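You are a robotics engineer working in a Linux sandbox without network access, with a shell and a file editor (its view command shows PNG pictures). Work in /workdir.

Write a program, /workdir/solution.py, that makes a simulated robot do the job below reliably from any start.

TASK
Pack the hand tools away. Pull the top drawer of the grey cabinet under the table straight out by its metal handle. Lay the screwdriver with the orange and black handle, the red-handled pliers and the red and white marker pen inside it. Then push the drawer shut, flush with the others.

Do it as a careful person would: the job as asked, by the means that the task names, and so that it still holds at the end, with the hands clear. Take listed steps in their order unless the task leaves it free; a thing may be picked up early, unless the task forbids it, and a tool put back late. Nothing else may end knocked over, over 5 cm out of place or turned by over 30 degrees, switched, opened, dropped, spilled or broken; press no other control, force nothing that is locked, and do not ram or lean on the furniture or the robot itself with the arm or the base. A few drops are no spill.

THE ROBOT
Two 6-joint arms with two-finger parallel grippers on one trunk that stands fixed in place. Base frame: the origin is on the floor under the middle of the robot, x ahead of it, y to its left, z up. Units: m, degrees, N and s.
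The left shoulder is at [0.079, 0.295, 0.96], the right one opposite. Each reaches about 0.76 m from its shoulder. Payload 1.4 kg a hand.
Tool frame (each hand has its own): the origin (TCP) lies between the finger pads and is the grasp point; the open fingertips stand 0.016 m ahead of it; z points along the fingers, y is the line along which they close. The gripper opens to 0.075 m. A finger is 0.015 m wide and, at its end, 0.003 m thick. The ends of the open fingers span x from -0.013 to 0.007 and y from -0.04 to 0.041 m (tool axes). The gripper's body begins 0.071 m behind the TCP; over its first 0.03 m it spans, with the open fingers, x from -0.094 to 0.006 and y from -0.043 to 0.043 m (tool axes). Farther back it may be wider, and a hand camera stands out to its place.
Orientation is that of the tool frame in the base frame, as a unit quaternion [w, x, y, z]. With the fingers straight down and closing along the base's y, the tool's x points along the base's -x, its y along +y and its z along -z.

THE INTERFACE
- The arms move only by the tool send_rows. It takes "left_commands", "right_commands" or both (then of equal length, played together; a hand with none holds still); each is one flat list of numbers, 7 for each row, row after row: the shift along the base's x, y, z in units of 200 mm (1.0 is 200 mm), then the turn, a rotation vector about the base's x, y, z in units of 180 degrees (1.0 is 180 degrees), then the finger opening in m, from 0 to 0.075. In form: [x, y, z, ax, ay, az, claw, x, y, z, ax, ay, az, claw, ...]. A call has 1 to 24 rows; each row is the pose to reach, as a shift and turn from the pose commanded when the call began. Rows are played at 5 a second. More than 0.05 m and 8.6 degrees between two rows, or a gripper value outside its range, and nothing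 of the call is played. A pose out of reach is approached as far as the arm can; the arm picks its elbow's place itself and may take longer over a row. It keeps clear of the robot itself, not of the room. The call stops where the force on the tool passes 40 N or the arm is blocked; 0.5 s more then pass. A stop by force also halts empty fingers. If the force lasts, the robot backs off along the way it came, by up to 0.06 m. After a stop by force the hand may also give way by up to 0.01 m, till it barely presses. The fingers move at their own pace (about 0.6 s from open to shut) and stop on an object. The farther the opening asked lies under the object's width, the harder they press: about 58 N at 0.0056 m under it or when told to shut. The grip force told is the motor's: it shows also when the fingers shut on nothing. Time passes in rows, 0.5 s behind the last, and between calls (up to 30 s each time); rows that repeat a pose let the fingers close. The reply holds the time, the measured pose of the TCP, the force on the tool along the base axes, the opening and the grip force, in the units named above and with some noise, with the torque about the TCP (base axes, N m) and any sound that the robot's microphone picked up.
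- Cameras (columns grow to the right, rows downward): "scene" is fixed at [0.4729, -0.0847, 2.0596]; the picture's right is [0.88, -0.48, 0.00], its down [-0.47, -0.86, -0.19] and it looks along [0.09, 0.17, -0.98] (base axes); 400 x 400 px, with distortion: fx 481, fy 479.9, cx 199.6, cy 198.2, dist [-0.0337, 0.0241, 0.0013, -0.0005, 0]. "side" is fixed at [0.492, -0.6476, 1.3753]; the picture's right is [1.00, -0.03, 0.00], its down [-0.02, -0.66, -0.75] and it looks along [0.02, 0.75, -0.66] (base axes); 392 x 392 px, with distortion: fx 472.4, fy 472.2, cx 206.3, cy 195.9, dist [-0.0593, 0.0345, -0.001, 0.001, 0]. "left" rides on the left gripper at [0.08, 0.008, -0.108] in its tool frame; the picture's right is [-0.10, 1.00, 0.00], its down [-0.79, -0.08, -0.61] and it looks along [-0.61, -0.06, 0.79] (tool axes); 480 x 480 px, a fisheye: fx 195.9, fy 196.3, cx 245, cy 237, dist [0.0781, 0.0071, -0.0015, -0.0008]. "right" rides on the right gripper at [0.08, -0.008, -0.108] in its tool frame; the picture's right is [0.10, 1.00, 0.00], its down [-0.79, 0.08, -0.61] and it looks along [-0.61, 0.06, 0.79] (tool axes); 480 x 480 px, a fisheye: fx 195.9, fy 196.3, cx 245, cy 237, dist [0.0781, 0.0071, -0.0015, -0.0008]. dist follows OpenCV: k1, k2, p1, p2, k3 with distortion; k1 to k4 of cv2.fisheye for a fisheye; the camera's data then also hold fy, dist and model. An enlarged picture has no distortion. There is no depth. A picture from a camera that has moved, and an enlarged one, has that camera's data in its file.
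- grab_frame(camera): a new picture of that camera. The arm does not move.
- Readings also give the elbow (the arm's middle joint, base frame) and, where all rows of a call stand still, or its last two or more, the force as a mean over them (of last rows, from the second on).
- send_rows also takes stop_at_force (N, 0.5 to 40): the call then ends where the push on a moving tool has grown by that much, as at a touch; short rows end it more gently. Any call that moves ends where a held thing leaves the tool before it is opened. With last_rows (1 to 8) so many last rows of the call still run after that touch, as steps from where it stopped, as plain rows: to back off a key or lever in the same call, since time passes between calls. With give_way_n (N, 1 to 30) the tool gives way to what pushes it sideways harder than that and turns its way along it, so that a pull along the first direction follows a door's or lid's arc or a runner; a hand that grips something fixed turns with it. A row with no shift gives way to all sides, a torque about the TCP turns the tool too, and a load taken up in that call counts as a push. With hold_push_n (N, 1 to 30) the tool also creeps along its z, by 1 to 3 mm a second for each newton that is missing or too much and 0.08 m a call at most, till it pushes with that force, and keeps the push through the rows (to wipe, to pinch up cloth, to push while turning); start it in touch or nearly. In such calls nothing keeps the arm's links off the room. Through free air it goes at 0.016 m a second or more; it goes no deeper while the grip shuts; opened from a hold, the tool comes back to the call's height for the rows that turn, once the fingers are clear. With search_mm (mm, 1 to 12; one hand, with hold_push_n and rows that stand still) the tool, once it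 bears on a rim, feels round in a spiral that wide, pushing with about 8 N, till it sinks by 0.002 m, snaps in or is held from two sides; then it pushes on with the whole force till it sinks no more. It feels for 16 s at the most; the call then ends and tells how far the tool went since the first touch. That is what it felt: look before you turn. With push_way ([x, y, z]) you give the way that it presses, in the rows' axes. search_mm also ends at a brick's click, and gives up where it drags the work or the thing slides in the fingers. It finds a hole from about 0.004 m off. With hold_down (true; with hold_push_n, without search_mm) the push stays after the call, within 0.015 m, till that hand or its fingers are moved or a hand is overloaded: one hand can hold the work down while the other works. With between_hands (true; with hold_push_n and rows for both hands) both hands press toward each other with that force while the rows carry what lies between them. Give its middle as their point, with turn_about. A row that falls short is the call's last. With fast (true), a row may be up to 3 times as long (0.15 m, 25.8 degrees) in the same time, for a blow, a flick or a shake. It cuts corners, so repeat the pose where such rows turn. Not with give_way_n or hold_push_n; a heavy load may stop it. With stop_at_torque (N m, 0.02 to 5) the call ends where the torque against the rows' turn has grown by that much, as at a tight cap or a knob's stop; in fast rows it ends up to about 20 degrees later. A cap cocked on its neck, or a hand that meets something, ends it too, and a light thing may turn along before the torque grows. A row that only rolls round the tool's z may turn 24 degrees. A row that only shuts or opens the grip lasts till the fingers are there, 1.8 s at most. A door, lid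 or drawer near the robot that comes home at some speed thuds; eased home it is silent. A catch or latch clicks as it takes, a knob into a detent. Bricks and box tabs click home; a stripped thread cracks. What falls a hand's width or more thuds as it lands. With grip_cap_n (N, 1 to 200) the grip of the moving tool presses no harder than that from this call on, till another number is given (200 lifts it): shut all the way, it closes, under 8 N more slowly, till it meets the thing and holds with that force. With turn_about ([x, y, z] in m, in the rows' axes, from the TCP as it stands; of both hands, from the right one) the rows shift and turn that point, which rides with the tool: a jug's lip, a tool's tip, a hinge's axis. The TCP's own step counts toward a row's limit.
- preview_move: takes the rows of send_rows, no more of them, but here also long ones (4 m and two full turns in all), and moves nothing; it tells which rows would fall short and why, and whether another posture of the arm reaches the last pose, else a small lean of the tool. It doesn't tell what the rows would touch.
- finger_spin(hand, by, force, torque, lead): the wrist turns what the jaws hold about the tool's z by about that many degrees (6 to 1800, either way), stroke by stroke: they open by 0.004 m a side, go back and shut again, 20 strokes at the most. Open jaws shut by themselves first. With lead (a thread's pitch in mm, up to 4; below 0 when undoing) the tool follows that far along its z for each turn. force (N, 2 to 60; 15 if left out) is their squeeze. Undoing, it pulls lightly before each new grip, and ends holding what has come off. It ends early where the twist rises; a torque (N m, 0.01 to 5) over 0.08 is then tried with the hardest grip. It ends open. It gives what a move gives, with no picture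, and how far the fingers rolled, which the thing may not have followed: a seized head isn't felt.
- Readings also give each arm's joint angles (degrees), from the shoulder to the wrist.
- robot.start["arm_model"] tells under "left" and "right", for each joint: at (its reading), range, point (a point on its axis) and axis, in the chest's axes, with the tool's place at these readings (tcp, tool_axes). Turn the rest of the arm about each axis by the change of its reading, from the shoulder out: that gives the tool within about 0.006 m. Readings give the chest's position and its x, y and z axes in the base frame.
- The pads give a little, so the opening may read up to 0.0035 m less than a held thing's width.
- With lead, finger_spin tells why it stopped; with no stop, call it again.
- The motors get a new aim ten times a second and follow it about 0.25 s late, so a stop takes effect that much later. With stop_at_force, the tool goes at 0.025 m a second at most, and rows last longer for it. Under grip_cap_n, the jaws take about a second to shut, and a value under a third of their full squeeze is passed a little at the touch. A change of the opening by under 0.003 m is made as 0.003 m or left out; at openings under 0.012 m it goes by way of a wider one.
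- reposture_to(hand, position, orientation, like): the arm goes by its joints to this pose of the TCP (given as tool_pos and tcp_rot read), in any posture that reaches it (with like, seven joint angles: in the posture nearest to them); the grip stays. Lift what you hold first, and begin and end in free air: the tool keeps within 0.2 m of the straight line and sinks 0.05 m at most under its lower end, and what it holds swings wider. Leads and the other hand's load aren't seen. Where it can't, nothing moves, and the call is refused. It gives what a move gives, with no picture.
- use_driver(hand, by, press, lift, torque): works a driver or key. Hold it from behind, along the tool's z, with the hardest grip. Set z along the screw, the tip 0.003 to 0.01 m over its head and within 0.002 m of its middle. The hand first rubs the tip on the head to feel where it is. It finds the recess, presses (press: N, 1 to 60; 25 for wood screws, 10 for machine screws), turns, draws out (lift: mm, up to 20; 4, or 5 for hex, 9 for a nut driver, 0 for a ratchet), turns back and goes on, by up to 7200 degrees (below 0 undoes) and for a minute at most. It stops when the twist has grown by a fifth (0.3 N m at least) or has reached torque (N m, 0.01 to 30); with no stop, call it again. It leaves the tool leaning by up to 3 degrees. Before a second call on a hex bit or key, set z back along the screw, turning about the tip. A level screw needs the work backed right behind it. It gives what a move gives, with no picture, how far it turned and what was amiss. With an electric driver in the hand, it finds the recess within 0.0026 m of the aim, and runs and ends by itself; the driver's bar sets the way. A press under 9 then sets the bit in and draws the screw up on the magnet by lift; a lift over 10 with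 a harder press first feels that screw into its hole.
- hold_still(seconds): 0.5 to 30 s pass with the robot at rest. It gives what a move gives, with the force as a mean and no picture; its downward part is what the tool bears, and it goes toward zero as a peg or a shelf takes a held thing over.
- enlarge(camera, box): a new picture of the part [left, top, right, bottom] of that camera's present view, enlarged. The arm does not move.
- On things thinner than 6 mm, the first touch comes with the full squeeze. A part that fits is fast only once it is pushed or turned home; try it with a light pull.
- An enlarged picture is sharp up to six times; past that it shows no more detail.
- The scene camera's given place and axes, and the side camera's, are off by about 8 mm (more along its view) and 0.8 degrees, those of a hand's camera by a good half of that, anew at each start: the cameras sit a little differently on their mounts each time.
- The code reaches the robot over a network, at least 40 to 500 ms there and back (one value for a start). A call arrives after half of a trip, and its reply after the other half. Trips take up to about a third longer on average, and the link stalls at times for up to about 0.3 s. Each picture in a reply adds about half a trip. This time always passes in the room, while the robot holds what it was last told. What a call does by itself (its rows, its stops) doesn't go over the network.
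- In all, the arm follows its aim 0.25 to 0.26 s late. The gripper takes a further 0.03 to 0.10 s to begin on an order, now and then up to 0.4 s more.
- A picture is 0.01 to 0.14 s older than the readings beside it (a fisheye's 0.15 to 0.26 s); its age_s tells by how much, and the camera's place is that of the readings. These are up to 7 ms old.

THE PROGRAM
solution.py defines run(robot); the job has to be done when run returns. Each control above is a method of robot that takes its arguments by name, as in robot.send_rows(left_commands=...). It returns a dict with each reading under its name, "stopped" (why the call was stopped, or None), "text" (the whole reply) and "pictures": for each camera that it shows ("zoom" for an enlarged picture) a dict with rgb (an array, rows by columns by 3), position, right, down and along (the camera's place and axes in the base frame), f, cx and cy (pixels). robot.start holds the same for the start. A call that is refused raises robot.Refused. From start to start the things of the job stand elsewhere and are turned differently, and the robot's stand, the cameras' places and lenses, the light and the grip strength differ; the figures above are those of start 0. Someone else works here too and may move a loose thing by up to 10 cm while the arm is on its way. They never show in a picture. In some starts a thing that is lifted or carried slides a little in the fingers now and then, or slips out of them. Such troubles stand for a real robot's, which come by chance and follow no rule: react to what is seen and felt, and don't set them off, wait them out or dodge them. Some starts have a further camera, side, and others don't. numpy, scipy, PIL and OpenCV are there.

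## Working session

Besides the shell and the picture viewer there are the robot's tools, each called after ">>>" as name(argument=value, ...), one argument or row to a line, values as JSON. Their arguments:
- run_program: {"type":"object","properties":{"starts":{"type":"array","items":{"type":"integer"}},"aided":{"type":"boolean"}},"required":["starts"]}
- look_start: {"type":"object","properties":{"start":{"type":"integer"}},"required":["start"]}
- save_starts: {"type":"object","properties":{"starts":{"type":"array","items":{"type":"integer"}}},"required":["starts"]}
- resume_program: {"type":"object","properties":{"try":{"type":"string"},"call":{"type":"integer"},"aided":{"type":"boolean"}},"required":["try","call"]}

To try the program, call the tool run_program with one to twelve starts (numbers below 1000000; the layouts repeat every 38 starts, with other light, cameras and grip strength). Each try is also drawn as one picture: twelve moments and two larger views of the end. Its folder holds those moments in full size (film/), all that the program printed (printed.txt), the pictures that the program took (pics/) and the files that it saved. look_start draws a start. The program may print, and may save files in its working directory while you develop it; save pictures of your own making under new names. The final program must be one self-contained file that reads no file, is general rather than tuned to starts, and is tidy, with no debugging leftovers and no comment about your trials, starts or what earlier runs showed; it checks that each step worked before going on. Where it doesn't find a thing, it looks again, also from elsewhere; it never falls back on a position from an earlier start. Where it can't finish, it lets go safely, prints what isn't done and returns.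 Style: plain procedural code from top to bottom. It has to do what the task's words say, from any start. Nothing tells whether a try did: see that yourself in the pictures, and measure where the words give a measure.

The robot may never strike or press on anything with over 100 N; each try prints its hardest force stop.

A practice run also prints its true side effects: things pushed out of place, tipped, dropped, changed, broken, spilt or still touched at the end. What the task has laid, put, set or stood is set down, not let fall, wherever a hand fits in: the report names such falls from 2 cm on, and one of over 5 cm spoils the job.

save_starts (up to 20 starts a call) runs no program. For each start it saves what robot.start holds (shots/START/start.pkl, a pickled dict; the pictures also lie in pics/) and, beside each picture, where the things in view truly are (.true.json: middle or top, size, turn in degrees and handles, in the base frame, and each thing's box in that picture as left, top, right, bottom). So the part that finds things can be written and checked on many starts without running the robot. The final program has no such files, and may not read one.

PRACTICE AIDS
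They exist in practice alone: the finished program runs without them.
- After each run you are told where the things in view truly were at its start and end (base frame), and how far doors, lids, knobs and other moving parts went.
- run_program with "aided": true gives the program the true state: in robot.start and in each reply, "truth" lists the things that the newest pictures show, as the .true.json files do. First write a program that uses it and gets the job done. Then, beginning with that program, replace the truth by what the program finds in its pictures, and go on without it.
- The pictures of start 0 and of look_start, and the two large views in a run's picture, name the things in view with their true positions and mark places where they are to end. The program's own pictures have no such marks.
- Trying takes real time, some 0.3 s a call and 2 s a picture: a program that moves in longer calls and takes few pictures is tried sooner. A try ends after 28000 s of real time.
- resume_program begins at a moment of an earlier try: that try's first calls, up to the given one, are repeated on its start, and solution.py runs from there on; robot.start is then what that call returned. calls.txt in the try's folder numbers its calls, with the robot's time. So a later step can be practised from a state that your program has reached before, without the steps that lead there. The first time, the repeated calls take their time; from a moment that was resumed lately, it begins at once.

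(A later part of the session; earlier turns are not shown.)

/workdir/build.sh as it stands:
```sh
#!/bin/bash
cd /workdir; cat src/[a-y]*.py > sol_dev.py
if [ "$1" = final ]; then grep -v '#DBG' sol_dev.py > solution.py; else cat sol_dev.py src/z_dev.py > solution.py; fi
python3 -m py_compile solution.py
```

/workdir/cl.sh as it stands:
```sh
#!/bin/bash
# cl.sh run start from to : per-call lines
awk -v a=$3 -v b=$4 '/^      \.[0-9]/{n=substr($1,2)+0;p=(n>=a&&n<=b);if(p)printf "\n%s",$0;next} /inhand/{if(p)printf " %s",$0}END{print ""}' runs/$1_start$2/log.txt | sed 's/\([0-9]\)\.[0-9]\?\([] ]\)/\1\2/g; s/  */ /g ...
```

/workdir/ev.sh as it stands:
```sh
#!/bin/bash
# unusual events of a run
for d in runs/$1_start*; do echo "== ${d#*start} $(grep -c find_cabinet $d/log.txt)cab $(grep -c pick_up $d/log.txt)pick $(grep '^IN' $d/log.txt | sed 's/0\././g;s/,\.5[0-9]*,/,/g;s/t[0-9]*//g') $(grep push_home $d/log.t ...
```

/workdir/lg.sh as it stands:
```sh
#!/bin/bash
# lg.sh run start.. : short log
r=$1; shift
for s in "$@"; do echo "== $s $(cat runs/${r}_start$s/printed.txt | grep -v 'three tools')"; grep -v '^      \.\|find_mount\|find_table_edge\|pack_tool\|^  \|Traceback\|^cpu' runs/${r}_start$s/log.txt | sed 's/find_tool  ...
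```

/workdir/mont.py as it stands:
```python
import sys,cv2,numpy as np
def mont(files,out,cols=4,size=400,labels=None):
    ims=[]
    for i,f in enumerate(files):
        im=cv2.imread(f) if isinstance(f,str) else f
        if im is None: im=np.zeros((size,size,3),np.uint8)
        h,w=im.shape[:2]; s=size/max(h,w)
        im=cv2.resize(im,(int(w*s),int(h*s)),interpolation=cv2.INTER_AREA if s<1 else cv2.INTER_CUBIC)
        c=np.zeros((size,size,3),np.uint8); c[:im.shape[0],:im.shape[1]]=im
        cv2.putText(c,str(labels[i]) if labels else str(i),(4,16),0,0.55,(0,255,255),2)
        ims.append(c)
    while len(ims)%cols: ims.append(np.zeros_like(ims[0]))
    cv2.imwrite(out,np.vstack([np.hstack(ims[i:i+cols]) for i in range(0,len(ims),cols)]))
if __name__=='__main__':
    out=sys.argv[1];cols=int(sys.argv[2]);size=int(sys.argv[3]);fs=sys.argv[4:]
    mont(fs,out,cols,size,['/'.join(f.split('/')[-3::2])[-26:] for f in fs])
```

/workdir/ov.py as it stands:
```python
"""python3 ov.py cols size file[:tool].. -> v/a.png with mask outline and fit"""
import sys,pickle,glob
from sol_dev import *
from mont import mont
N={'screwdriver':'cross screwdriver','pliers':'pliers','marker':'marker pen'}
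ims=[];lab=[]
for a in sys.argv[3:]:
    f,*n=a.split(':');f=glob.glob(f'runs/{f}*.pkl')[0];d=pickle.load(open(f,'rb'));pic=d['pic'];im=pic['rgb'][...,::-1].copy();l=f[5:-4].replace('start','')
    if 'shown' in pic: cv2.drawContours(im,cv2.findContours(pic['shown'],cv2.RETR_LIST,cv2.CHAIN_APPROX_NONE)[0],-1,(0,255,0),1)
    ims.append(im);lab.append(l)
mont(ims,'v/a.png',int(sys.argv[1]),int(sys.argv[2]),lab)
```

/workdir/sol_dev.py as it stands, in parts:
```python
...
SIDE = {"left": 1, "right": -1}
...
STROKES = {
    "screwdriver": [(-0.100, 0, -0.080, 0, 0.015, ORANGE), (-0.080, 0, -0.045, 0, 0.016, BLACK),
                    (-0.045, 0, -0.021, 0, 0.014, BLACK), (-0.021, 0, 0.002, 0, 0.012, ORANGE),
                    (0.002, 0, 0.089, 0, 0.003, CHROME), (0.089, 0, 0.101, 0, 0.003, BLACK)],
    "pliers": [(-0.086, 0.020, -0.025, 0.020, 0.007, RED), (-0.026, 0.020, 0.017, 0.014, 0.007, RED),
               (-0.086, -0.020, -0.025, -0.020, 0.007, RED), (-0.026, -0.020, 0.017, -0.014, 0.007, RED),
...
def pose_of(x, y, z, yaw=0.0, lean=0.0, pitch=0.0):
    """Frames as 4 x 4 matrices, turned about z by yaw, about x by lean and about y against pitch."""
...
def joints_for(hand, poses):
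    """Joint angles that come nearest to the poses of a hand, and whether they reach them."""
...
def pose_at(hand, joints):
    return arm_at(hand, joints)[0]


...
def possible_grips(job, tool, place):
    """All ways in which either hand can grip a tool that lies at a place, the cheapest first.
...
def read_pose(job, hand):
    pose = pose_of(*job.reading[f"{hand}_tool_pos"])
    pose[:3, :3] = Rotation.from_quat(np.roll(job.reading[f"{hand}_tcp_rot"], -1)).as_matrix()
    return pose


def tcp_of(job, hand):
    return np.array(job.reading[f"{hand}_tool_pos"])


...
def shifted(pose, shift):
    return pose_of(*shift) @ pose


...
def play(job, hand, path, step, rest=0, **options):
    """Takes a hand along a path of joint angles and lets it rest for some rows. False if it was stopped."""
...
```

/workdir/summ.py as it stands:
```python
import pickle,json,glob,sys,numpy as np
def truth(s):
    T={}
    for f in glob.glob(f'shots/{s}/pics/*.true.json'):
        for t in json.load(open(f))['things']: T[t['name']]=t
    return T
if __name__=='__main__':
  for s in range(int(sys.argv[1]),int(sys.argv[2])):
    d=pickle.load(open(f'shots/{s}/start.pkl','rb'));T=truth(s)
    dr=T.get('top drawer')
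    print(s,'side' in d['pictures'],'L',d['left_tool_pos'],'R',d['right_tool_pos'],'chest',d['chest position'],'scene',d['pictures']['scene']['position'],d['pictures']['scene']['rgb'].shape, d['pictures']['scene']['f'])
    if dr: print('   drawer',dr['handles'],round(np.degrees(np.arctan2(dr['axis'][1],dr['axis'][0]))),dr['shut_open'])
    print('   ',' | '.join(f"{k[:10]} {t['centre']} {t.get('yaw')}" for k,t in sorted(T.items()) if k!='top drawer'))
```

```bash
cd /workdir; ./ev.sh 022 | grep -v 'pick_up False'| cut -c1-130; ./lg.sh 022 79 | sed -n '/ pli /,$p' | head -14; ./lg.sh 022 41 | sed -n '/ pli /,$p' | head -8
```

```text
== 41 2cab 15pick IN <.079,-.025,-179> <-.475,-.120,.768,75> <.074,.005,-174> <.180,.000,100> .3004 True (-0.036 0.041 0.577)
 !! 156 run/pack_tool/pick_up/nudge/reach stopped in row 1 (left hand): the force on the tool passed its limit a
 !! 364 run/pack_tool/pick_up/nudge/reach stopped in row 1 (left hand): the force on the tool passed its limit a
== 42 2cab 4pick IN <.061,-.049,-167> <.041,.071,-173> <.035,-.013,15> <.171,-.000,100> .2927 True (-0.032 0.069 0.568)
== 79 2cab 22pick IN <.068,-.047,-175> <-.473,-.122,.768,76> <.043,.012,167> <.170,.001,100> .2915 True (-0.024 0.046 0.579)
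 !! 125 run/pack_tool/pick_up/set_fingers/reach stopped in row 1 (left hand): the force on the tool passed its limit a
 !! 126 run/pack_tool/pick_up/set_fingers/reach stopped in row 1 (left hand): the held thing left the tool; the comman
 !! 373 run/pack_tool/pick_up/nudge/reach stopped in row 1 (left hand): the force on the tool passed its limit a
 !! 409 run/pack_tool/pick_up/nudge/reach stopped in row 1 (left hand): the force on the tool passed its limit a
== 80 2cab 4pick IN <.057,-.052,-166> <.058,.072,-174> <.029,-.011,13> <.168,-.000,100> .2899 True (-0.028 0.070 0.565)
== 82 2cab 5pick IN <.057,-.036,-147> <.066,.068,180> <.054,.023,-16> <.178,.000,98> .2975 True (-0.021 0.061 0.581)
 ## moved 25 cross screwdriver [-22. 25. 1.] .0
 ## moved 26 cross screwdriver [-32. 37. -1.] 5.0
== 83 3cab 3pick IN <.049,-.045,172> <.083,.037,-5> <.049,-.006,-4> <.177,-.001,100> .2985 True (-0.022 0.027 0.606)
 ## moved 132 marker pen [36. 8. .] .0
 ## moved 133 marker pen [39. 9. .] 2.0
== 84 2cab 3pick IN <.047,-.040,-174> <.078,.048,-178> <.036,.004,-179> <.173,-.000,100> .2933 True (-0.027 0.069 0.576)
== 85 2cab 5pick IN <.073,-.019,163> <.107,.031,-166> <.058,.049,16> <.165,-.003,99> .2866 True (-0.029 0.071 0.574)
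 !! 48 run/pack_tool/lay_down/carry/follow stopped in row 6 (left hand): the held thing left the tool; the comman
 48 lay_down False TRUE<-.089,-.259,.772,-42>t101
 !! 178 run/pack_tool/pick_up/nudge/reach stopped in row 1 (right hand): the force on the tool passed its limit 
74 pli .80 sp.00 s <.013,.022,-.008,1> [L 0 4 25 40 5.9 <-.086,-.120,165>] 
77 pli .86 sp.03 l <.016,.026,-.008,-1> [L 0 3 25 40 5.2 <-.086,-.120,165>] 
80 pli .82 sp.04 l <.026,.024,-.008,-2> fd .011 
91 pli .76 sp.00 l <-.007,.015,-.008,1>
91 still_there True pick False 
104 pli .80 sp.00 s <.013,.023,-.008,1> [L 180 4 -30 -10 6.5 <-.086,-.090,-0>] 
107 pli .84 sp.03 l <-.003,.027,-.008,0> [L 180 4 -30 -10 6.5 <-.086,-.120,-15>] 
110 pli .86 sp.03 l <-.005,.026,-.008,1> fd .012 
120 pli .84 sp.02 l <-.005,.012,-.008,0>
120 still_there True pick False 
133 pli .79 sp.00 s <.013,.024,-.008,2> [L 0 4 25 40 7.5 <-.086,-.120,165>] 
137 pli .87 sp.03 l <.014,.027,-.008,-0> [L 0 2 25 40 5.8 <.120,.050,15>] 
140 pli .83 sp.05 l <.026,.030,-.008,1> fd .011 
150 pli .75 sp.02 l <-.008,.014,-.008,1>
76 pli .80 sp.00 s <-.010,-.001,-.008,2> [L 0 4 25 35 5.7 <-.086,-.150,165>] 
79 pli .81 sp.03 l <.016,.027,-.008,-0> [L 0 4 25 35 5.6 <-.086,-.150,165>] 
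82 pli .84 sp.05 l <.021,.026,-.008,-1> fd .011 
93 pli .62 sp.00 l <-.009,.013,-.008,-1>
93 still_there True pick False 
106 pli .80 sp.01 s <-.008,-.003,-.008,1> [L 0 4 30 25 7.4 <-.086,-.210,165>] 
110 pli .83 sp.03 l <.013,.028,-.008,-1> [L 0 3 30 25 6.1 <-.086,-.210,165>] 
113 pli .85 sp.05 l <.022,.027,-.008,-0> fd .013 
```

```bash
cd /workdir; ./cl.sh 022 79 85 99 | cut -c1-130; ./cl.sh 022 79 121 128| cut -c1-130; python3 ov.py 4 400 022_start79/p080 022_start79/p091 022_start79/p120 022_start41/p093
```

```text
 .85 l1 [693 487 792] lag [2 -0 9] rot [0 -0 0] F [2 -0 1] gap 0.0396 0 [-21 77 32 34 59 -72]
 .86 l1 [692 487 792] lag [3 -2 14] rot [0 -0 -0] F [-10 -4 2] gap 0.0396 0 [-21 77 32 34 58 -72]
 .87 l1 [693 487 791] lag [3 -2 18] rot [0 -0 -0] F [-5 -2 3] gap 0.0396 0 [-21 77 32 34 58 -72]
 .88 l1 [693 487 791] lag [3 -2 23] rot [-0 -0 -0] F [-5 -2 5] gap 0.0397 0 [-21 78 32 34 58 -72]
 .89 l1 [693 487 790] lag [3 -2 27] rot [-0 -0 -0] F [-7 -2 6] gap 0.0397 0 [-21 78 32 34 58 -72]
 .92 l1 [694 487 789] lag [4 -2 27] rot [-0 -1 -0] F [-10 -4 6] gap 0.0328 1 [-21 78 32 33 57 -72]
 .93 l1 [695 488 788] lag [5 -1 28] rot [-0 -1 -0] F [-4 -1 6] gap 0.0259 0 [-21 78 32 33 58 -72]
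 .94 l1 [696 489 787] lag [7 -1 28] rot [-0 -2 -0] F [2 1 5] gap 0.019 0 [-21 78 32 32 57 -72]
 .95 l6 [696 489 784] lag [6 -1 25] rot [-0 -1 -0] F [-9 -3 5] gap 0.0005 1 [-21 79 32 32 57 -72] ih [-1 8 -0] 3 1
 .96 l6 [696 489 784] lag [6 -1 25] rot [-0 -1 -0] F [-8 -2 6] gap 0.0005 0 [-21 79 32 32 57 -72] ih [-1 8 -0] 3 1
 .97 l6 [696 489 784] lag [6 -1 25] rot [-0 -1 -0] F [-8 -3 5] gap 0.0005 0 [-21 79 32 32 57 -72] ih [-1 8 -0] 3 1
 .98 l6 [696 489 784] lag [6 -1 25] rot [-0 -1 -0] F [-9 -1 4] gap 0.0005 0 [-21 79 32 32 57 -72] ih [-1 8 -0] 3 1
 .99 l3 [696 489 786] lag [0 -0 2] rot [-0 -0 -0] F [8 4 2] gap 0.0004 0 [-21 78 32 32 57 -72] ih [-2 8 -2] 3 1

 .121 l1 [688 522 792] lag [4 -1 23] rot [-0 -1 -0] F [-10 -2 5] gap 0.0331 0 [-24 78 33 37 86 102]
 .122 l1 [689 523 790] lag [6 -0 24] rot [-0 -2 -0] F [2 1 5] gap 0.0262 0 [-24 78 33 36 86 102]
 .123 l1 [690 525 788] lag [7 0 24] rot [0 -2 -0] F [-8 -4 4] gap 0.0193 0 [-24 78 33 35 86 102]
 .124 l1 [690 525 788] lag [7 0 27] rot [0 -2 -0] F [-10 -4 5] gap 0.0193 0 [-24 78 32 36 86 102]
 .125 l6 [695 527 796] lag [11 2 35] rot [0 -3 -0] F [-6 -3 1] gap 0.0163 0 [-24 78 32 35 86 102] ih [9 -16 -13] -2 1
 .126 l6 [696 528 799] lag [2 1 3] rot [-0 -0 0] F [-5 -2 0] gap 0 12 [-24 78 33 34 86 102] ih [8 -18 -17] -4 1
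 .127 l6 [696 528 799] lag [0 0 -0] rot [0 -0 -0] F [-4 -2 0] gap 0 11 [-24 78 33 34 86 102] ih [8 -18 -17] -4 1
 .128 l6 [696 528 799] lag [0 0 -0] rot [0 -0 -0] F [-4 -3 0] gap 0 12 [-24 78 33 34 86 102] ih [8 -18 -17] -4 1
```

View /workdir/v/a.png

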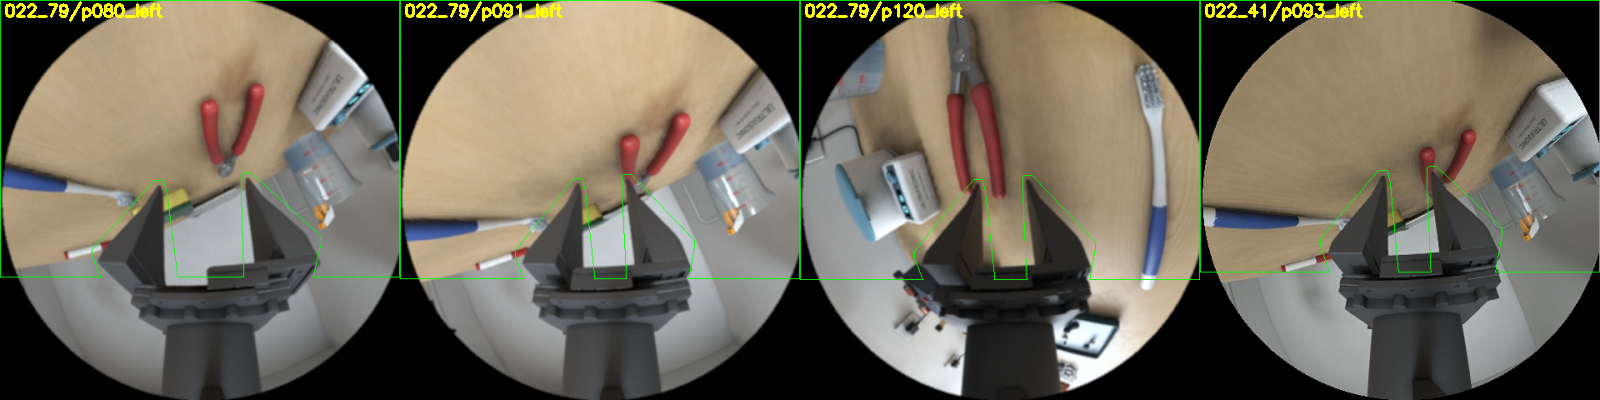

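```bash
cd /workdir; for p in "41 155 156" "41 363 364" "79 372 373" "79 408 409" "85 177 180"; do ./cl.sh 022 $p | cut -c1-120 | grep .; done; grep -h '^!! \(156\|178\)' runs/022_start{41,85}/log.txt | cut -c1-50; for s in 79 41; do ./lg.sh 022 $s | awk '/ pli .* l .*\[L/{p=$0;sub(/.*\[L/,"",p);sub(/<.*/,"",p)} / fd /{f=$0;sub(/.* fd /,"",f)} /pick False/{printf "%s fd%s| ",p,f}'; echo; done; grep -rn -i "0.509\|chord" exp 2>/dev/null | head -3
```

```text
 .156 l1 [713 472 793] lag [8 -3 31] rot [-1 -2 -1] F [7 2 1] gap 0.0329 0 [-20 79 32 34 82 106]
 .363 l1 [674 528 793] lag [1 -1 23] rot [-0 -2 -0] F [-9 -5 5] gap 0.0331 0 [-21 74 38 35 72 -84]
 .364 l1 [678 529 793] lag [5 -0 25] rot [-0 -2 -0] F [11 5 0] gap 0.0262 0 [-21 74 37 34 72 -84]
 .373 l1 [680 517 795] lag [4 -3 30] rot [-0 -1 -0] F [12 4 0] gap 0.0328 0 [-20 75 35 36 73 -83]
 .409 l1 [684 502 792] lag [1 -3 27] rot [-0 -1 -0] F [6 2 1] gap 0.0328 0 [-22 75 37 37 88 97]
 .177 r1 [530 31 785] lag [-4 1 12] rot [0 0 -0] F [-8 -4 6] gap 0.0333 0 [37 57 69 23 85 -48]
 .178 r1 [529 33 784] lag [-5 3 14] rot [0 0 -0] F [0 0 -0] gap 0.0222 0 [37 57 69 23 85 -48]
 .179 r1 [529 33 784] lag [0 -0 2] rot [0 -0 -0] F [-0 0 1] gap 0.0222 0 [37 57 69 23 85 -48]
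 .180 r1 [529 33 784] lag [0 0 5] rot [0 -0 -0] F [-1 -0 2] gap 0.0222 0 [37 57 69 23 85 -48]
!! 156 run/pack_tool/pick_up/nudge/reach stopped i
!! 178 run/pack_tool/pick_up/nudge/reach stopped i
 0 3 25 40 5.2  fd.011 |  180 4 -30 -10 6.5  fd.012 |  0 2 25 40 5.8  fd.011 |  0 4 25 35 7.8  fd.012 |  180 2 -30 -10 7.5  fd.012 |  0 3 30 25 8.4  fd.013 |  180 3 -30 -5 9.0  fd.012 |  180 2 -30 -10 9.4  fd.012 |  0 4 30 20 10.8  fd.013 |  180 3 -30 -5 11.1  fd.012 |  180 2 -30 -10 11.5  fd.011 |  0 4 30 20 12.6  fd.013 |  0 3 30 25 13.3  fd.013 |  180 2 -30 -10 13.3  fd.011 |  0 4 30 20 14.7  fd.013 |  180 3 -30 -5 15.1  fd.011 | 
 0 4 25 35 5.6  fd.011 |  0 3 30 25 6.1  fd.013 |  180 2 -30 -15 6.0  fd.012 |  0 4 30 25 8.3  fd.013 |  0 3 30 25 8.2  fd.013 |  0 4 30 20 10.0  fd.014 |  0 4 30 20 11.2  fd.013 |  0 4 30 20 12.4  fd.013 |  180 2 -30 -20 9.1  fd.011 |  180 2 -30 -15 9.9  fd.012 |  0 4 30 20 14.2  fd.013 | 
```

```bash
cd /workdir; ./cl.sh 022 41 90 99 | cut -c1-135 | grep .; echo; ./cl.sh 021 79 85 97 | cut -c1-135 | grep .; ls -d runs/*start3 ; ./lg.sh 012 3 2>/dev/null | grep -A3 ' pli ' | head -5
```

```text
 .90 l1 [680 511 791] lag [4 -2 24] rot [-0 -1 -0] F [7 4 6] gap 0.04 0 [-22 77 32 37 62 -74]
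 .91 l1 [679 511 791] lag [4 -2 28] rot [-0 -1 -0] F [-1 1 8] gap 0.04 1 [-22 77 32 37 62 -74]
 .94 l1 [680 511 790] lag [4 -3 29] rot [-0 -1 -0] F [-5 -1 7] gap 0.0334 0 [-23 77 32 37 61 -74]
 .95 l1 [683 512 789] lag [7 -2 30] rot [-0 -2 -0] F [5 3 6] gap 0.0262 0 [-22 77 32 35 61 -74]
 .96 l1 [684 514 788] lag [8 -0 31] rot [-0 -2 -0] F [-9 -4 6] gap 0.0191 0 [-23 77 32 35 61 -74]
 .97 l6 [686 517 784] lag [11 2 26] rot [0 -3 -0] F [5 3 5] gap 0 30 [-23 78 32 33 62 -74] ih [3 -2 -1] 0 1
 .98 l6 [686 517 784] lag [11 2 26] rot [0 -3 -0] F [5 2 3] gap 0 29 [-23 78 32 33 62 -74] ih [3 -2 -1] 0 1
 .99 l6 [686 517 784] lag [11 2 26] rot [0 -3 -0] F [5 3 4] gap 0 30 [-23 78 32 33 62 -74] ih [3 -2 -1] 0 1

 .85 l1 [682 511 792] lag [2 -2 12] rot [-0 -0 -0] F [4 3 3] gap 0.0398 0 [-24 78 32 35 57 -73]
 .86 l1 [682 511 792] lag [2 -2 17] rot [-0 -0 -0] F [8 6 4] gap 0.0398 0 [-24 77 32 35 57 -73]
 .89 l1 [682 511 791] lag [2 -2 19] rot [-0 -0 -0] F [3 3 5] gap 0.0398 0 [-24 77 32 35 57 -73]
 .90 l1 [683 512 790] lag [2 -2 19] rot [-0 -0 -0] F [-11 -4 4] gap 0.0328 0 [-24 78 32 34 57 -73]
 .91 l1 [685 513 790] lag [4 -1 23] rot [-0 -1 -0] F [6 4 5] gap 0.033 0 [-24 78 32 34 57 -73]
 .92 l1 [689 516 789] lag [8 1 23] rot [-0 -2 -0] F [-2 -0 4] gap 0.026 0 [-24 78 33 31 57 -72]
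 .93 l1 [689 516 789] lag [8 1 26] rot [-0 -2 -0] F [-6 -2 5] gap 0.026 0 [-24 78 33 31 57 -72]
 .94 l1 [692 519 789] lag [11 4 28] rot [0 -3 -0] F [-1 -0 3] gap 0.0191 0 [-24 79 32 31 57 -73]
 .95 l1 [693 519 788] lag [12 4 30] rot [0 -3 -0] F [-8 -3 4] gap 0.0191 0 [-24 79 32 31 57 -73]
 .96 l6 [694 520 787] lag [13 5 29] rot [1 -4 -0] F [-2 -1 4] gap 0.0136 7 [-24 79 31 30 58 -73] ih [-0 -13 -5] 2 1
 .97 l6 [694 520 787] lag [13 5 29] rot [1 -4 -0] F [-2 -0 4] gap 0.0136 7 [-24 79 31 30 58 -73] ih [-0 -13 -5] 2 1
runs/009_start3
runs/011_start3
```

```bash
cd /workdir; cat sol_dev.py > solution.py; cat >> solution.py <<'E'

def run(robot):
    global LONGEST_CHORD
    LONGEST_CHORD=.5162
    job = SimpleNamespace(robot=robot, reading=robot.start, opening=dict.fromkeys(SIDE, 0.075))
    job.aim = {hand: read_pose(job, hand) for hand in SIDE}
    q=joints_for('left',job.aim['left'])[0]
    for e in (40,32,28,24,21,18,15):
        q1=np.array((22,60+(32-e)/2,e,34+(32-e)/2,30,-72.))
        ok=play(job,'left',np.linspace(q,q1,20),.02);q=q1
        print(e,ok,job.reading['left_joint angles'],((tcp_of(job,'left')-pose_at('left',q)[:3,3])*1e3).round(1),job.reading['left_force'],job.reading['text'][:150] if not ok else '')
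E
cat > t37.py <<'E'
import sol_dev as S
from sol_dev import *
from summ import truth
H=truth(3)['top drawer']['handles'][0]
job=SimpleNamespace(cabinet=pose_of(H[0],H[1],0,-135),pulled=.29,setbacks={k:[] for k in STROKES},clutter=cKDTree(np.zeros((1,3))))
t=SimpleNamespace(name='pliers',splay=0.03,place=pose_of(.754,.474,.76,-49)@pose_of(.016,.027,0))
for S.LONGEST_CHORD in (.509,.514):
  for nearer in (0,.015,.03):
    print(S.LONGEST_CHORD,nearer,[(*g.traits[1:].tolist(),round(float(g.cost),1)) for g in possible_grips(job,t,shifted(t.place,-nearer*t.place[:3,3]*[1,1,0]))][:7])
E
python3 t37.py
```

```text
0.509 0 []
0.509 0.015 []
0.509 0.03 [(0, 3, 30, 35, 6.0), (0, 3, 30, 40, 6.1), (180, 4, -30, -10, 6.3), (0, 4, 30, 30, 6.3), (180, 4, -30, -15, 6.4), (0, 4, 30, 35, 6.4), (0, 4, 30, 40, 6.7)]
0.514 0 []
0.514 0.015 [(0, 4, 30, 40, 7.1)]
0.514 0.03 [(0, 3, 30, 35, 6.0), (0, 2, 30, 40, 6.0), (180, 3, -30, -15, 6.1), (0, 3, 30, 40, 6.1), (180, 3, -30, -20, 6.3), (180, 4, -30, -10, 6.3), (0, 4, 30, 30, 6.3)]
```

>>> resume_program(
  try="022_start41",
  call=79,
  aided=true,
)

```text
start 41: the program ran to its end; ended at 172 s after 8 calls; force stops 0; side effects: none; picture: runs/023_start41/film.png
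truly, at the start (base frame, m): top drawer middle [0.621, 0.168, 0.537], slid to 0.0 (shut 0.0, open 0.315); cross screwdriver middle [0.395, 0.364, 0.775], turned -35.0 degrees; pliers middle [0.754, 0.474, 0.768], turned -49.0 degrees; marker pen middle [0.607, 0.147, 0.769], turned -14.0 degrees; parts brush middle [0.594, 0.439, 0.768], turned -37.0 degrees; sponge middle [0.735, 0.326, 0.776]; cleaning rag middle [0.646, 0.192, 0.623], its own corners [[0.487, 0.183, 0.623], [0.648, 0.036, 0.624], [0.797, 0.198, 0.623], [0.636, 0.345, 0.624]], 100% lying open; scorched armature middle [0.436, 0.623, 0.768], turned -53.0 degrees
truly, at the end (base frame, m): top drawer middle [0.408, -0.044, 0.537], slid to 0.3004 (shut 0.0, open 0.315); cross screwdriver middle [0.435, 0.019, 0.531], turned 46.0 degrees; top drawer inside top [0.46, 0.008, 0.516], turned -45.0 degrees; pliers middle [0.754, 0.474, 0.768], turned -49.0 degrees; marker pen middle [0.607, 0.147, 0.769], turned -14.0 degrees; armature tester button middle [0.63, 0.659, 0.787], slid to -0.0 (shut 0.0, open 0.003); cleaner start button middle [0.809, 0.591, 0.807], slid to -0.0 (shut 0.0, open 0.003); cleaner lid middle [0.854, 0.671, 0.851], turned to -0.0 degrees (shut 0.0, open 100.0); armature tester middle [0.643, 0.7, 0.775], turned -45.0 degrees; ultrasonic cleaner middle [0.839, 0.656, 0.803], turned -45.0 degrees; parts brush middle [0.594, 0.439, 0.768], turned -37.0 degrees; rear wheelset middle [0.489, 0.625, 0.769], turned -70.0 degrees; motor armature middle [0.465, 0.661, 0.768], turned -25.0 degrees; parts tray middle [0.456, 0.64, 0.767], turned -45.0 degrees; gauss meter middle [0.544, 0.799, 0.772], turned -45.0 degrees; bottom right small parts cabinet drawer middle [0.976, 0.7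, 1.088], slid to 0.0 (shut 0.0, open 0.125)
truly, parts that move: top drawer slides from 0 (shut) to 315 (open) mm: 0 at the start, 0 to 300.4 on the way, 300.4 at the end; parts box latch turns from 0 (shut) to 110 (open) degrees: 13 at the start, 13 to 13 on the way, 13 at the end; parts box lid turns from 0 (shut) to 172 (open) degrees: 6.8 at the start, 6.8 to 6.8 on the way, 6.8 at the end; second drawer slides from 0 (shut) to 315 (open) mm: 0 at the start, 0 to 0 on the way, 0 at the end; third drawer slides from 0 (shut) to 315 (open) mm: 0 at the start, 0 to 0 on the way, 0 at the end; fourth drawer slides from 0 (shut) to 315 (open) mm: 0 at the start, 0 to 0 on the way, 0 at the end; armature tester button slides from 0 (shut) to 3 (open) mm: -0 at the start, -0 to -0 on the way, -0 at the end; gauss meter button slides from 0 (shut) to 3 (open) mm: -0 at the start, -0 to -0 on the way, -0 at the end
40 True [-21.5, 55.5, 0.0, 41.3, 28.7, 120.1, 71.4] [ 2.3 -4.5  0.2] [9.6, 3.6, 1.8] 
32 True [-21.7, 58.2, 0.0, 36.3, 30.8, 120.1, 71.3] [ 0.7 -3.3 -1.7] [-13.1, -5.7, -4.1] 
28 True [-21.7, 59.8, 0.0, 32.8, 32.3, 120.1, 71.3] [ 1.6 -2.5  1.6] [-14.9, -6.0, -4.1] 
24 True [-21.7, 61.2, 0.0, 30.1, 33.8, 120.1, 71.3] [ 0.9 -3.1 -0.1] [-12.6, -4.0, -3.2] 
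21 True [-21.8, 62.3, 0.0, 27.9, 34.8, 120.1, 71.3] [ 1.  -2.2  0.9] [-10.6, -4.3, -3.1] 
18 True [-21.8, 63.1, 0.0, 26.3, 35.6, 120.1, 71.3] [ 1.  -1.9  0.6] [-10.7, -4.4, -1.8] 
15 True [-21.8, 64.0, 0.0, 24.3, 36.6, 120.1, 71.4] [ 1.9 -1.9  2.3] [-8.3, -2.8, -1.6]
```

```bash
cd /workdir && ./build.sh && wc -l src/*.py && cat src/a_head.py src/d_plan.py
```

```text
   94 src/a_head.py
  179 src/b_see.py
  101 src/b_see2.py
  115 src/c_arm.py
  104 src/d_plan.py
  177 src/e_move.py
  363 src/f_job.py
   77 src/z_dev.py
 1210 total
"""Packs the screwdriver, the pliers and the marker pen into the cabinet's top drawer.

Lengths are in metres and angles in degrees. A tool's place is (x, y, yaw) of its middle. The
cabinet's frame has its origin on the floor under the shut top handle; its axes point out along
the runners, across the front, and up.
"""
from itertools import product
from types import SimpleNamespace

import cv2
import numpy as np
from scipy import ndimage
from scipy.spatial import cKDTree
from scipy.spatial.transform import Rotation

UP = np.array([0.0, 0.0, 1.0])
SIDE = {"left": 1, "right": -1}

# Furniture.
TABLE_Z = 0.76
TABLE_LIP = 0.013        # the table's edge overhangs the shut handle by this
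HANDLE_Z = 0.552
HANDLE_OUT = 0.042       # from a drawer's front to the middle of its bar
FRONT_THICK = 0.018
FRONT_HALF = 0.117
FRONT_TOP_Z = 0.598
DRAWER_PITCH = 0.096
DRAWER_TRAVEL = 0.315
DRAWER_HALF = 0.10
DRAWER_DEEP = 0.342
DRAWER_FLOOR_Z = 0.516
DRAWER_WALL_Z = 0.586

# Tools, drawn from above as strokes (x0, y0, x1, y1, half width, colour); x runs along the tool.
RED, ORANGE, WHITE = (165, 45, 45), (210, 115, 62), (205, 195, 185)
BLACK, CHROME, STEEL = (58, 52, 48), (95, 84, 70), (135, 127, 118)
WOOD, DRAWER_GREY = (160, 128, 88), (48, 45, 41)
STROKES = {
    "screwdriver": [(-0.100, 0, -0.080, 0, 0.015, ORANGE), (-0.080, 0, -0.045, 0, 0.016, BLACK),
                    (-0.045, 0, -0.021, 0, 0.014, BLACK), (-0.021, 0, 0.002, 0, 0.012, ORANGE),
                    (0.002, 0, 0.089, 0, 0.003, CHROME), (0.089, 0, 0.101, 0, 0.003, BLACK)],
    "pliers": [(-0.086, 0.020, -0.025, 0.020, 0.007, RED), (-0.026, 0.020, 0.017, 0.014, 0.007, RED),
               (-0.086, -0.020, -0.025, -0.020, 0.007, RED), (-0.026, -0.020, 0.017, -0.014, 0.007, RED),
               (0.025, 0, 0.066, 0, 0.012, STEEL), (0.066, 0, 0.086, 0, 0.009, STEEL)],
    "marker": [(-0.0675, 0, -0.059, 0, 0.009, RED), (-0.059, 0, 0.018, 0, 0.009, WHITE),
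               (0.018, 0, 0.0675, 0, 0.009, RED)],
}
HALF_HEIGHT = {"screwdriver": 0.016, "pliers": 0.008, "marker": 0.009}
ANCHOR = {"screwdriver": (-0.01, 0), "pliers": (-0.03, 0.02), "marker": (0.04, 0)}    # a red or orange spot
HINGE_X = {"pliers": 0.036}
SURE_MATCH = {"screwdriver": 0.5, "pliers": 0.5, "marker": 0.6}    # beyond what other things score
FAIR_MATCH = 0.47        # enough for a tool that is known to lie close by
TINT_WEIGHTS = np.float32([1, 1, 0.3])

# Where a tool may be gripped: (x, y, slope of the gripped part, width, finger opening, cost).
GRIP_SPOTS = {
    "screwdriver": [(x, 0, 0, width, 0.07, cost)
                    for x, width, cost in ((-0.05, 0.031, 0.0), (-0.035, 0.028, 0.1), (-0.065, 0.031, 0.2))],
    "pliers": [(-0.005, 0, 0, 0.048, 0.075, 0.0), (-0.03, 0, 0, 0.054, 0.075, 0.5)]
    + [(x, side * y, side * slope, 0.015, 0.04, cost) for side in (-1, 1)
       for x, y, slope, cost in ((-0.015, 0.0185, -0.12, 1.0), (-0.04, 0.02, -0.02, 1.3), (-0.065, 0.02, 0, 2.0))],
    "marker": [(x, 0, 0, 0.018, 0.055, (x / 0.04) ** 2 + (x / 0.044) ** 6) for x in np.linspace(-0.054, 0.054, 9)],
}
LANES = {"screwdriver": 0.045, "pliers": 0.035, "marker": 0.0}    # wished distance from the drawer's middle
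RELAY_COST, AWKWARD_COST = 3.0, 12.0
SETBACK_COSTS = np.array([0.3, 0.3, 0.6, 0, 0])    # for sharing hand, flip, spot, lean or pitch with a failed grip
GRIP_STAGES = (5, 12, 25, 200)    # newtons; a sudden grip would jerk the tool against its neighbours
LET_GO = 0.012           # the fingers open by this much to let go

# An arm's joints are its swing, shoulder and elbow, and its wrist's pitch, yaw and roll.
ARM_BASE = np.array([0.06, 0.3, 0.96])
SHOULDER_OUT, UPPER_ARM, ELBOW_OFFSET, FOREARM, WRIST = 0.02, 0.264, 0.06, 0.245, 0.074
WRIST_TO_TCP = np.array([0.044, 0.0, 0.1663])
LONGEST_CHORD = 0.509    # from shoulder to wrist, with the elbow still bent
LOWEST = np.array([-140, -60, 2, -86, -86, -116])
HIGHEST = np.array([140, 116, 172, 86, 86, 116])
PARKED = {"left": (80, 15, 90, 75, 0, 0), "right": (-90, 15, 90, 75, 0, 0)}
FINGERS_DOWN = np.diag([-1.0, 1.0, -1.0, 1.0])
FINGERTIP = 0.016

# A hand's shape, as balls (x, y, z, radius) in its tool frame; a finger's y counts from its pad.
FINGER_BALLS = np.array([(0, 0.004, -0.003, 0.006), (-0.022, 0.006, -0.018, 0.008), (-0.003, 0.009, -0.025, 0.009),
                         (-0.006, 0.014, -0.052, 0.014), (-0.048, 0.009, -0.042, 0.01), (-0.086, 0.004, -0.054, 0.009)])
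BODY_BALLS = np.array([(x, y, -0.076, 0.015) for x in (-0.083, -0.005) for y in (-0.032, 0.032)]
                      + [(-0.044, 0, -0.11, 0.03), (-0.044, 0, -0.166, 0.035), (0.04, 0, -0.11, 0.01),
                         (0.08, 0, -0.11, 0.016)])
ROBOT_BOXES = np.array([[(-0.1, -0.445, 0.775), (0.18, 0.445, 0.895)], [(-0.1, -0.1, 0.0), (0.1, 0.1, 0.8)]])
FINGER_OUTLINE = np.array([(0.006, 0.0192, -0.04), (0.006, 0.0074, -0.012), (0.006, 0.0024, 0.016),
                           (0.006, 0.0007, 0.016), (-0.007, 0.0007, 0.016), (-0.0336, 0.0007, -0.02)])
FINGER_ROOT = np.array([(0.006, 0.029, -0.055), (-0.03, 0.029, -0.07), (-0.094, 0, -0.05)])

SLOW, STEADY, BRISK = 0.012, 0.02, 0.032    # metres to a row
CARRY_HEIGHT = 0.078
HIGH_LOOK, LOW_LOOK = 0.13, 0.05


# ---------------------------------------------------------------- planning

def grid(*axes):
    """Every combination of the given values, as one flat array for each axis."""
    return [axis.ravel() for axis in np.meshgrid(*axes)]


def clutter_room(job, middles, radii):
    """Free room between each ball and the loose things that are not being handled."""
    return np.minimum(job.clutter.query(middles, distance_upper_bound=0.07)[0], 1) - radii


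def strain(job, hand, poses, opening):
    """The cost of putting a hand at each pose; infinite where it cannot go."""
    joints, reached = joints_for(hand, poses)
    joints, costs = joints[reached], np.full(len(poses), np.inf)
    balls = body_balls(hand, joints, opening)
    room = clearance(job, *balls)
    below_table = poses[reached, 2, 3] < TABLE_Z
    costs[reached] = (np.where(room.min(-1) > 0.001, crowding(room, 0.02), np.inf)
                      + 6 * crowding(room[:, 2 * len(FINGER_BALLS):], 0.028) * below_table
                      + crowding(clutter_room(job, *balls), 0.012)
                      + 0.5 * crowding(np.minimum(joints - LOWEST, HIGHEST - joints), 12)
                      + 2 * crowding(joints[:, 2:3], 65))
    return costs


def possible_grips(job, tool, place):
    """All ways in which either hand can grip a tool that lies at a place, the cheapest first.

    A grip's hold is the hand's pose in the tool's frame. Its laying is the same for setting down:
    pliers that are held by one handle go with the other one raised, so that they do not swing open.
    """
    spots, half = np.array(GRIP_SPOTS[tool.name]), HALF_HEIGHT[tool.name]
    edges = [splayed(tool.name, spots[:, :2] + spots[:, 3:4] * [0, side], tool.splay)[:, 1] for side in (-0.5, 0.5)]
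    spots[:, 2] += np.sign(spots[:, 1]) * tool.splay
    spots[:, 1], spots[:, 3] = np.mean(edges, axis=0), edges[1] - edges[0]
    index, flip, lean, pitch = grid(range(len(spots)), (0, 180), range(-40, 41, 5), range(-20, 46, 5))
    x, y, slope, width, opening, costs = spots[index].T
    holds = pose_of(x, y, half, flip + np.degrees(np.arctan(slope)), lean, pitch) @ FINGERS_DOWN
    rise_x, rise_y, rise_z = np.abs(holds[:, 2, :3]).T
    holds = holds @ pose_of(0, 0, (half - 0.0055 * rise_x - width / 2 * rise_y) / rise_z - FINGERTIP)
    layings = pose_of(x, y, half, 0, -12 * np.sign(y.round(3))) @ pose_of(-x, -y, -half) @ holds
    uneven = width * rise_y / half
    costs += (pitch / 45) ** 2 + 2.5 * uneven ** 2 + 0.5 * uneven
    costs[(uneven > 1.35) | (opening - width < 0.02)] = np.inf
    grips = []
    for hand in SIDE:
        traits = np.stack(np.broadcast_arrays(SIDE[hand], flip, index, lean, pitch), -1)
        total = costs + sum((traits == failed) @ SETBACK_COSTS for failed in job.setbacks[tool.name])
        for value in set(opening):
            total[opening == value] += strain(job, hand, place @ holds[opening == value], value)
        grips += [SimpleNamespace(hand=hand, hold=holds[i], laying=layings[i], width=width[i], opening=opening[i],
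                                  cost=total[i], traits=traits[i]) for i in np.flatnonzero(np.isfinite(total))]
    return sorted(grips, key=lambda grip: grip.cost)


def resting_places(job, name, relay):
    """Where a tool may be laid, and the cost of each: in the drawer or, as a relay, on the table before it."""
    balls = load_balls(name)
    out, across, yaw = grid(np.arange(0, 0.2, 0.02), np.linspace(-0.05, 0.05, 11), range(0, 360, 15))
    places = pose_of(out, across, DRAWER_FLOOR_Z, yaw)
    middles = moved(places, balls[:, :3])
    room = box_distance(middles, furniture_boxes(job.pulled)[2:]) - balls[:, 3]
    fits = (room.min(1) > 0.008) & (middles[..., 0].min(1) > -HANDLE_OUT)
    costs = crowding(room, 0.03) + 4 * out + ((abs(across) - LANES[name]) / 0.03) ** 2 * (LANES[name] > 0)
    costs += 60 * LANES[name] * np.sin(np.radians(yaw)) ** 2

    def cramped(spots):
        return crowding(clutter_room(job, moved(spots, balls[:, :3]), balls[:, 3]), 0.015)

    places = job.cabinet @ places[fits]
    costs = costs[fits] + cramped(places)
    if not relay:
        return places, costs
    inward, across, yaw = grid((0, 0.03, 0.06), np.arange(-0.3, 0.16, 0.03), (-15, 0, 15, 165, 180, 195))
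    stops = job.cabinet @ pose_of(TABLE_LIP + balls[:, 0].min() - inward, across, TABLE_Z, yaw)
    stretch = np.linalg.norm(stops[:, :2, 3] - ARM_BASE[:2] * [1, SIDE["right"]], axis=1)
    stop_costs = costs.min() + RELAY_COST + 20 * (stretch - stretch.min()) + cramped(stops)
    return np.vstack([places, stops]), np.r_[costs, stop_costs]


def plan_transfer(job, tool, relay, former=None):
    """The cheapest grip together with a goal at which to lay the tool, or None if it is out of reach.

    Distances are seen only roughly, so a tool that seems just too far is taken to lie a little nearer.
    """
    goals, goal_costs = resting_places(job, tool.name, relay)
    best, least = None, np.inf
    for nearer in (0, 0.015, 0.03, 0.045, 0.06):
        for grip in possible_grips(job, tool, shifted(tool.place, -nearer * tool.place[:3, 3] * [1, 1, 0])):
            changes = 0 if former is None else (grip.traits != former.traits).sum()
            totals = grip.cost + 0.3 * changes + goal_costs
            hopeful = totals < least
            if hopeful.any():
                totals[hopeful] += strain(job, grip.hand, goals[hopeful] @ grip.laying, grip.width + LET_GO)
            if totals.min() < least:
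                best, least = grip, totals.min()
                best.goal = goals[totals.argmin()]
        if least < AWKWARD_COST:
            break
    return best
```

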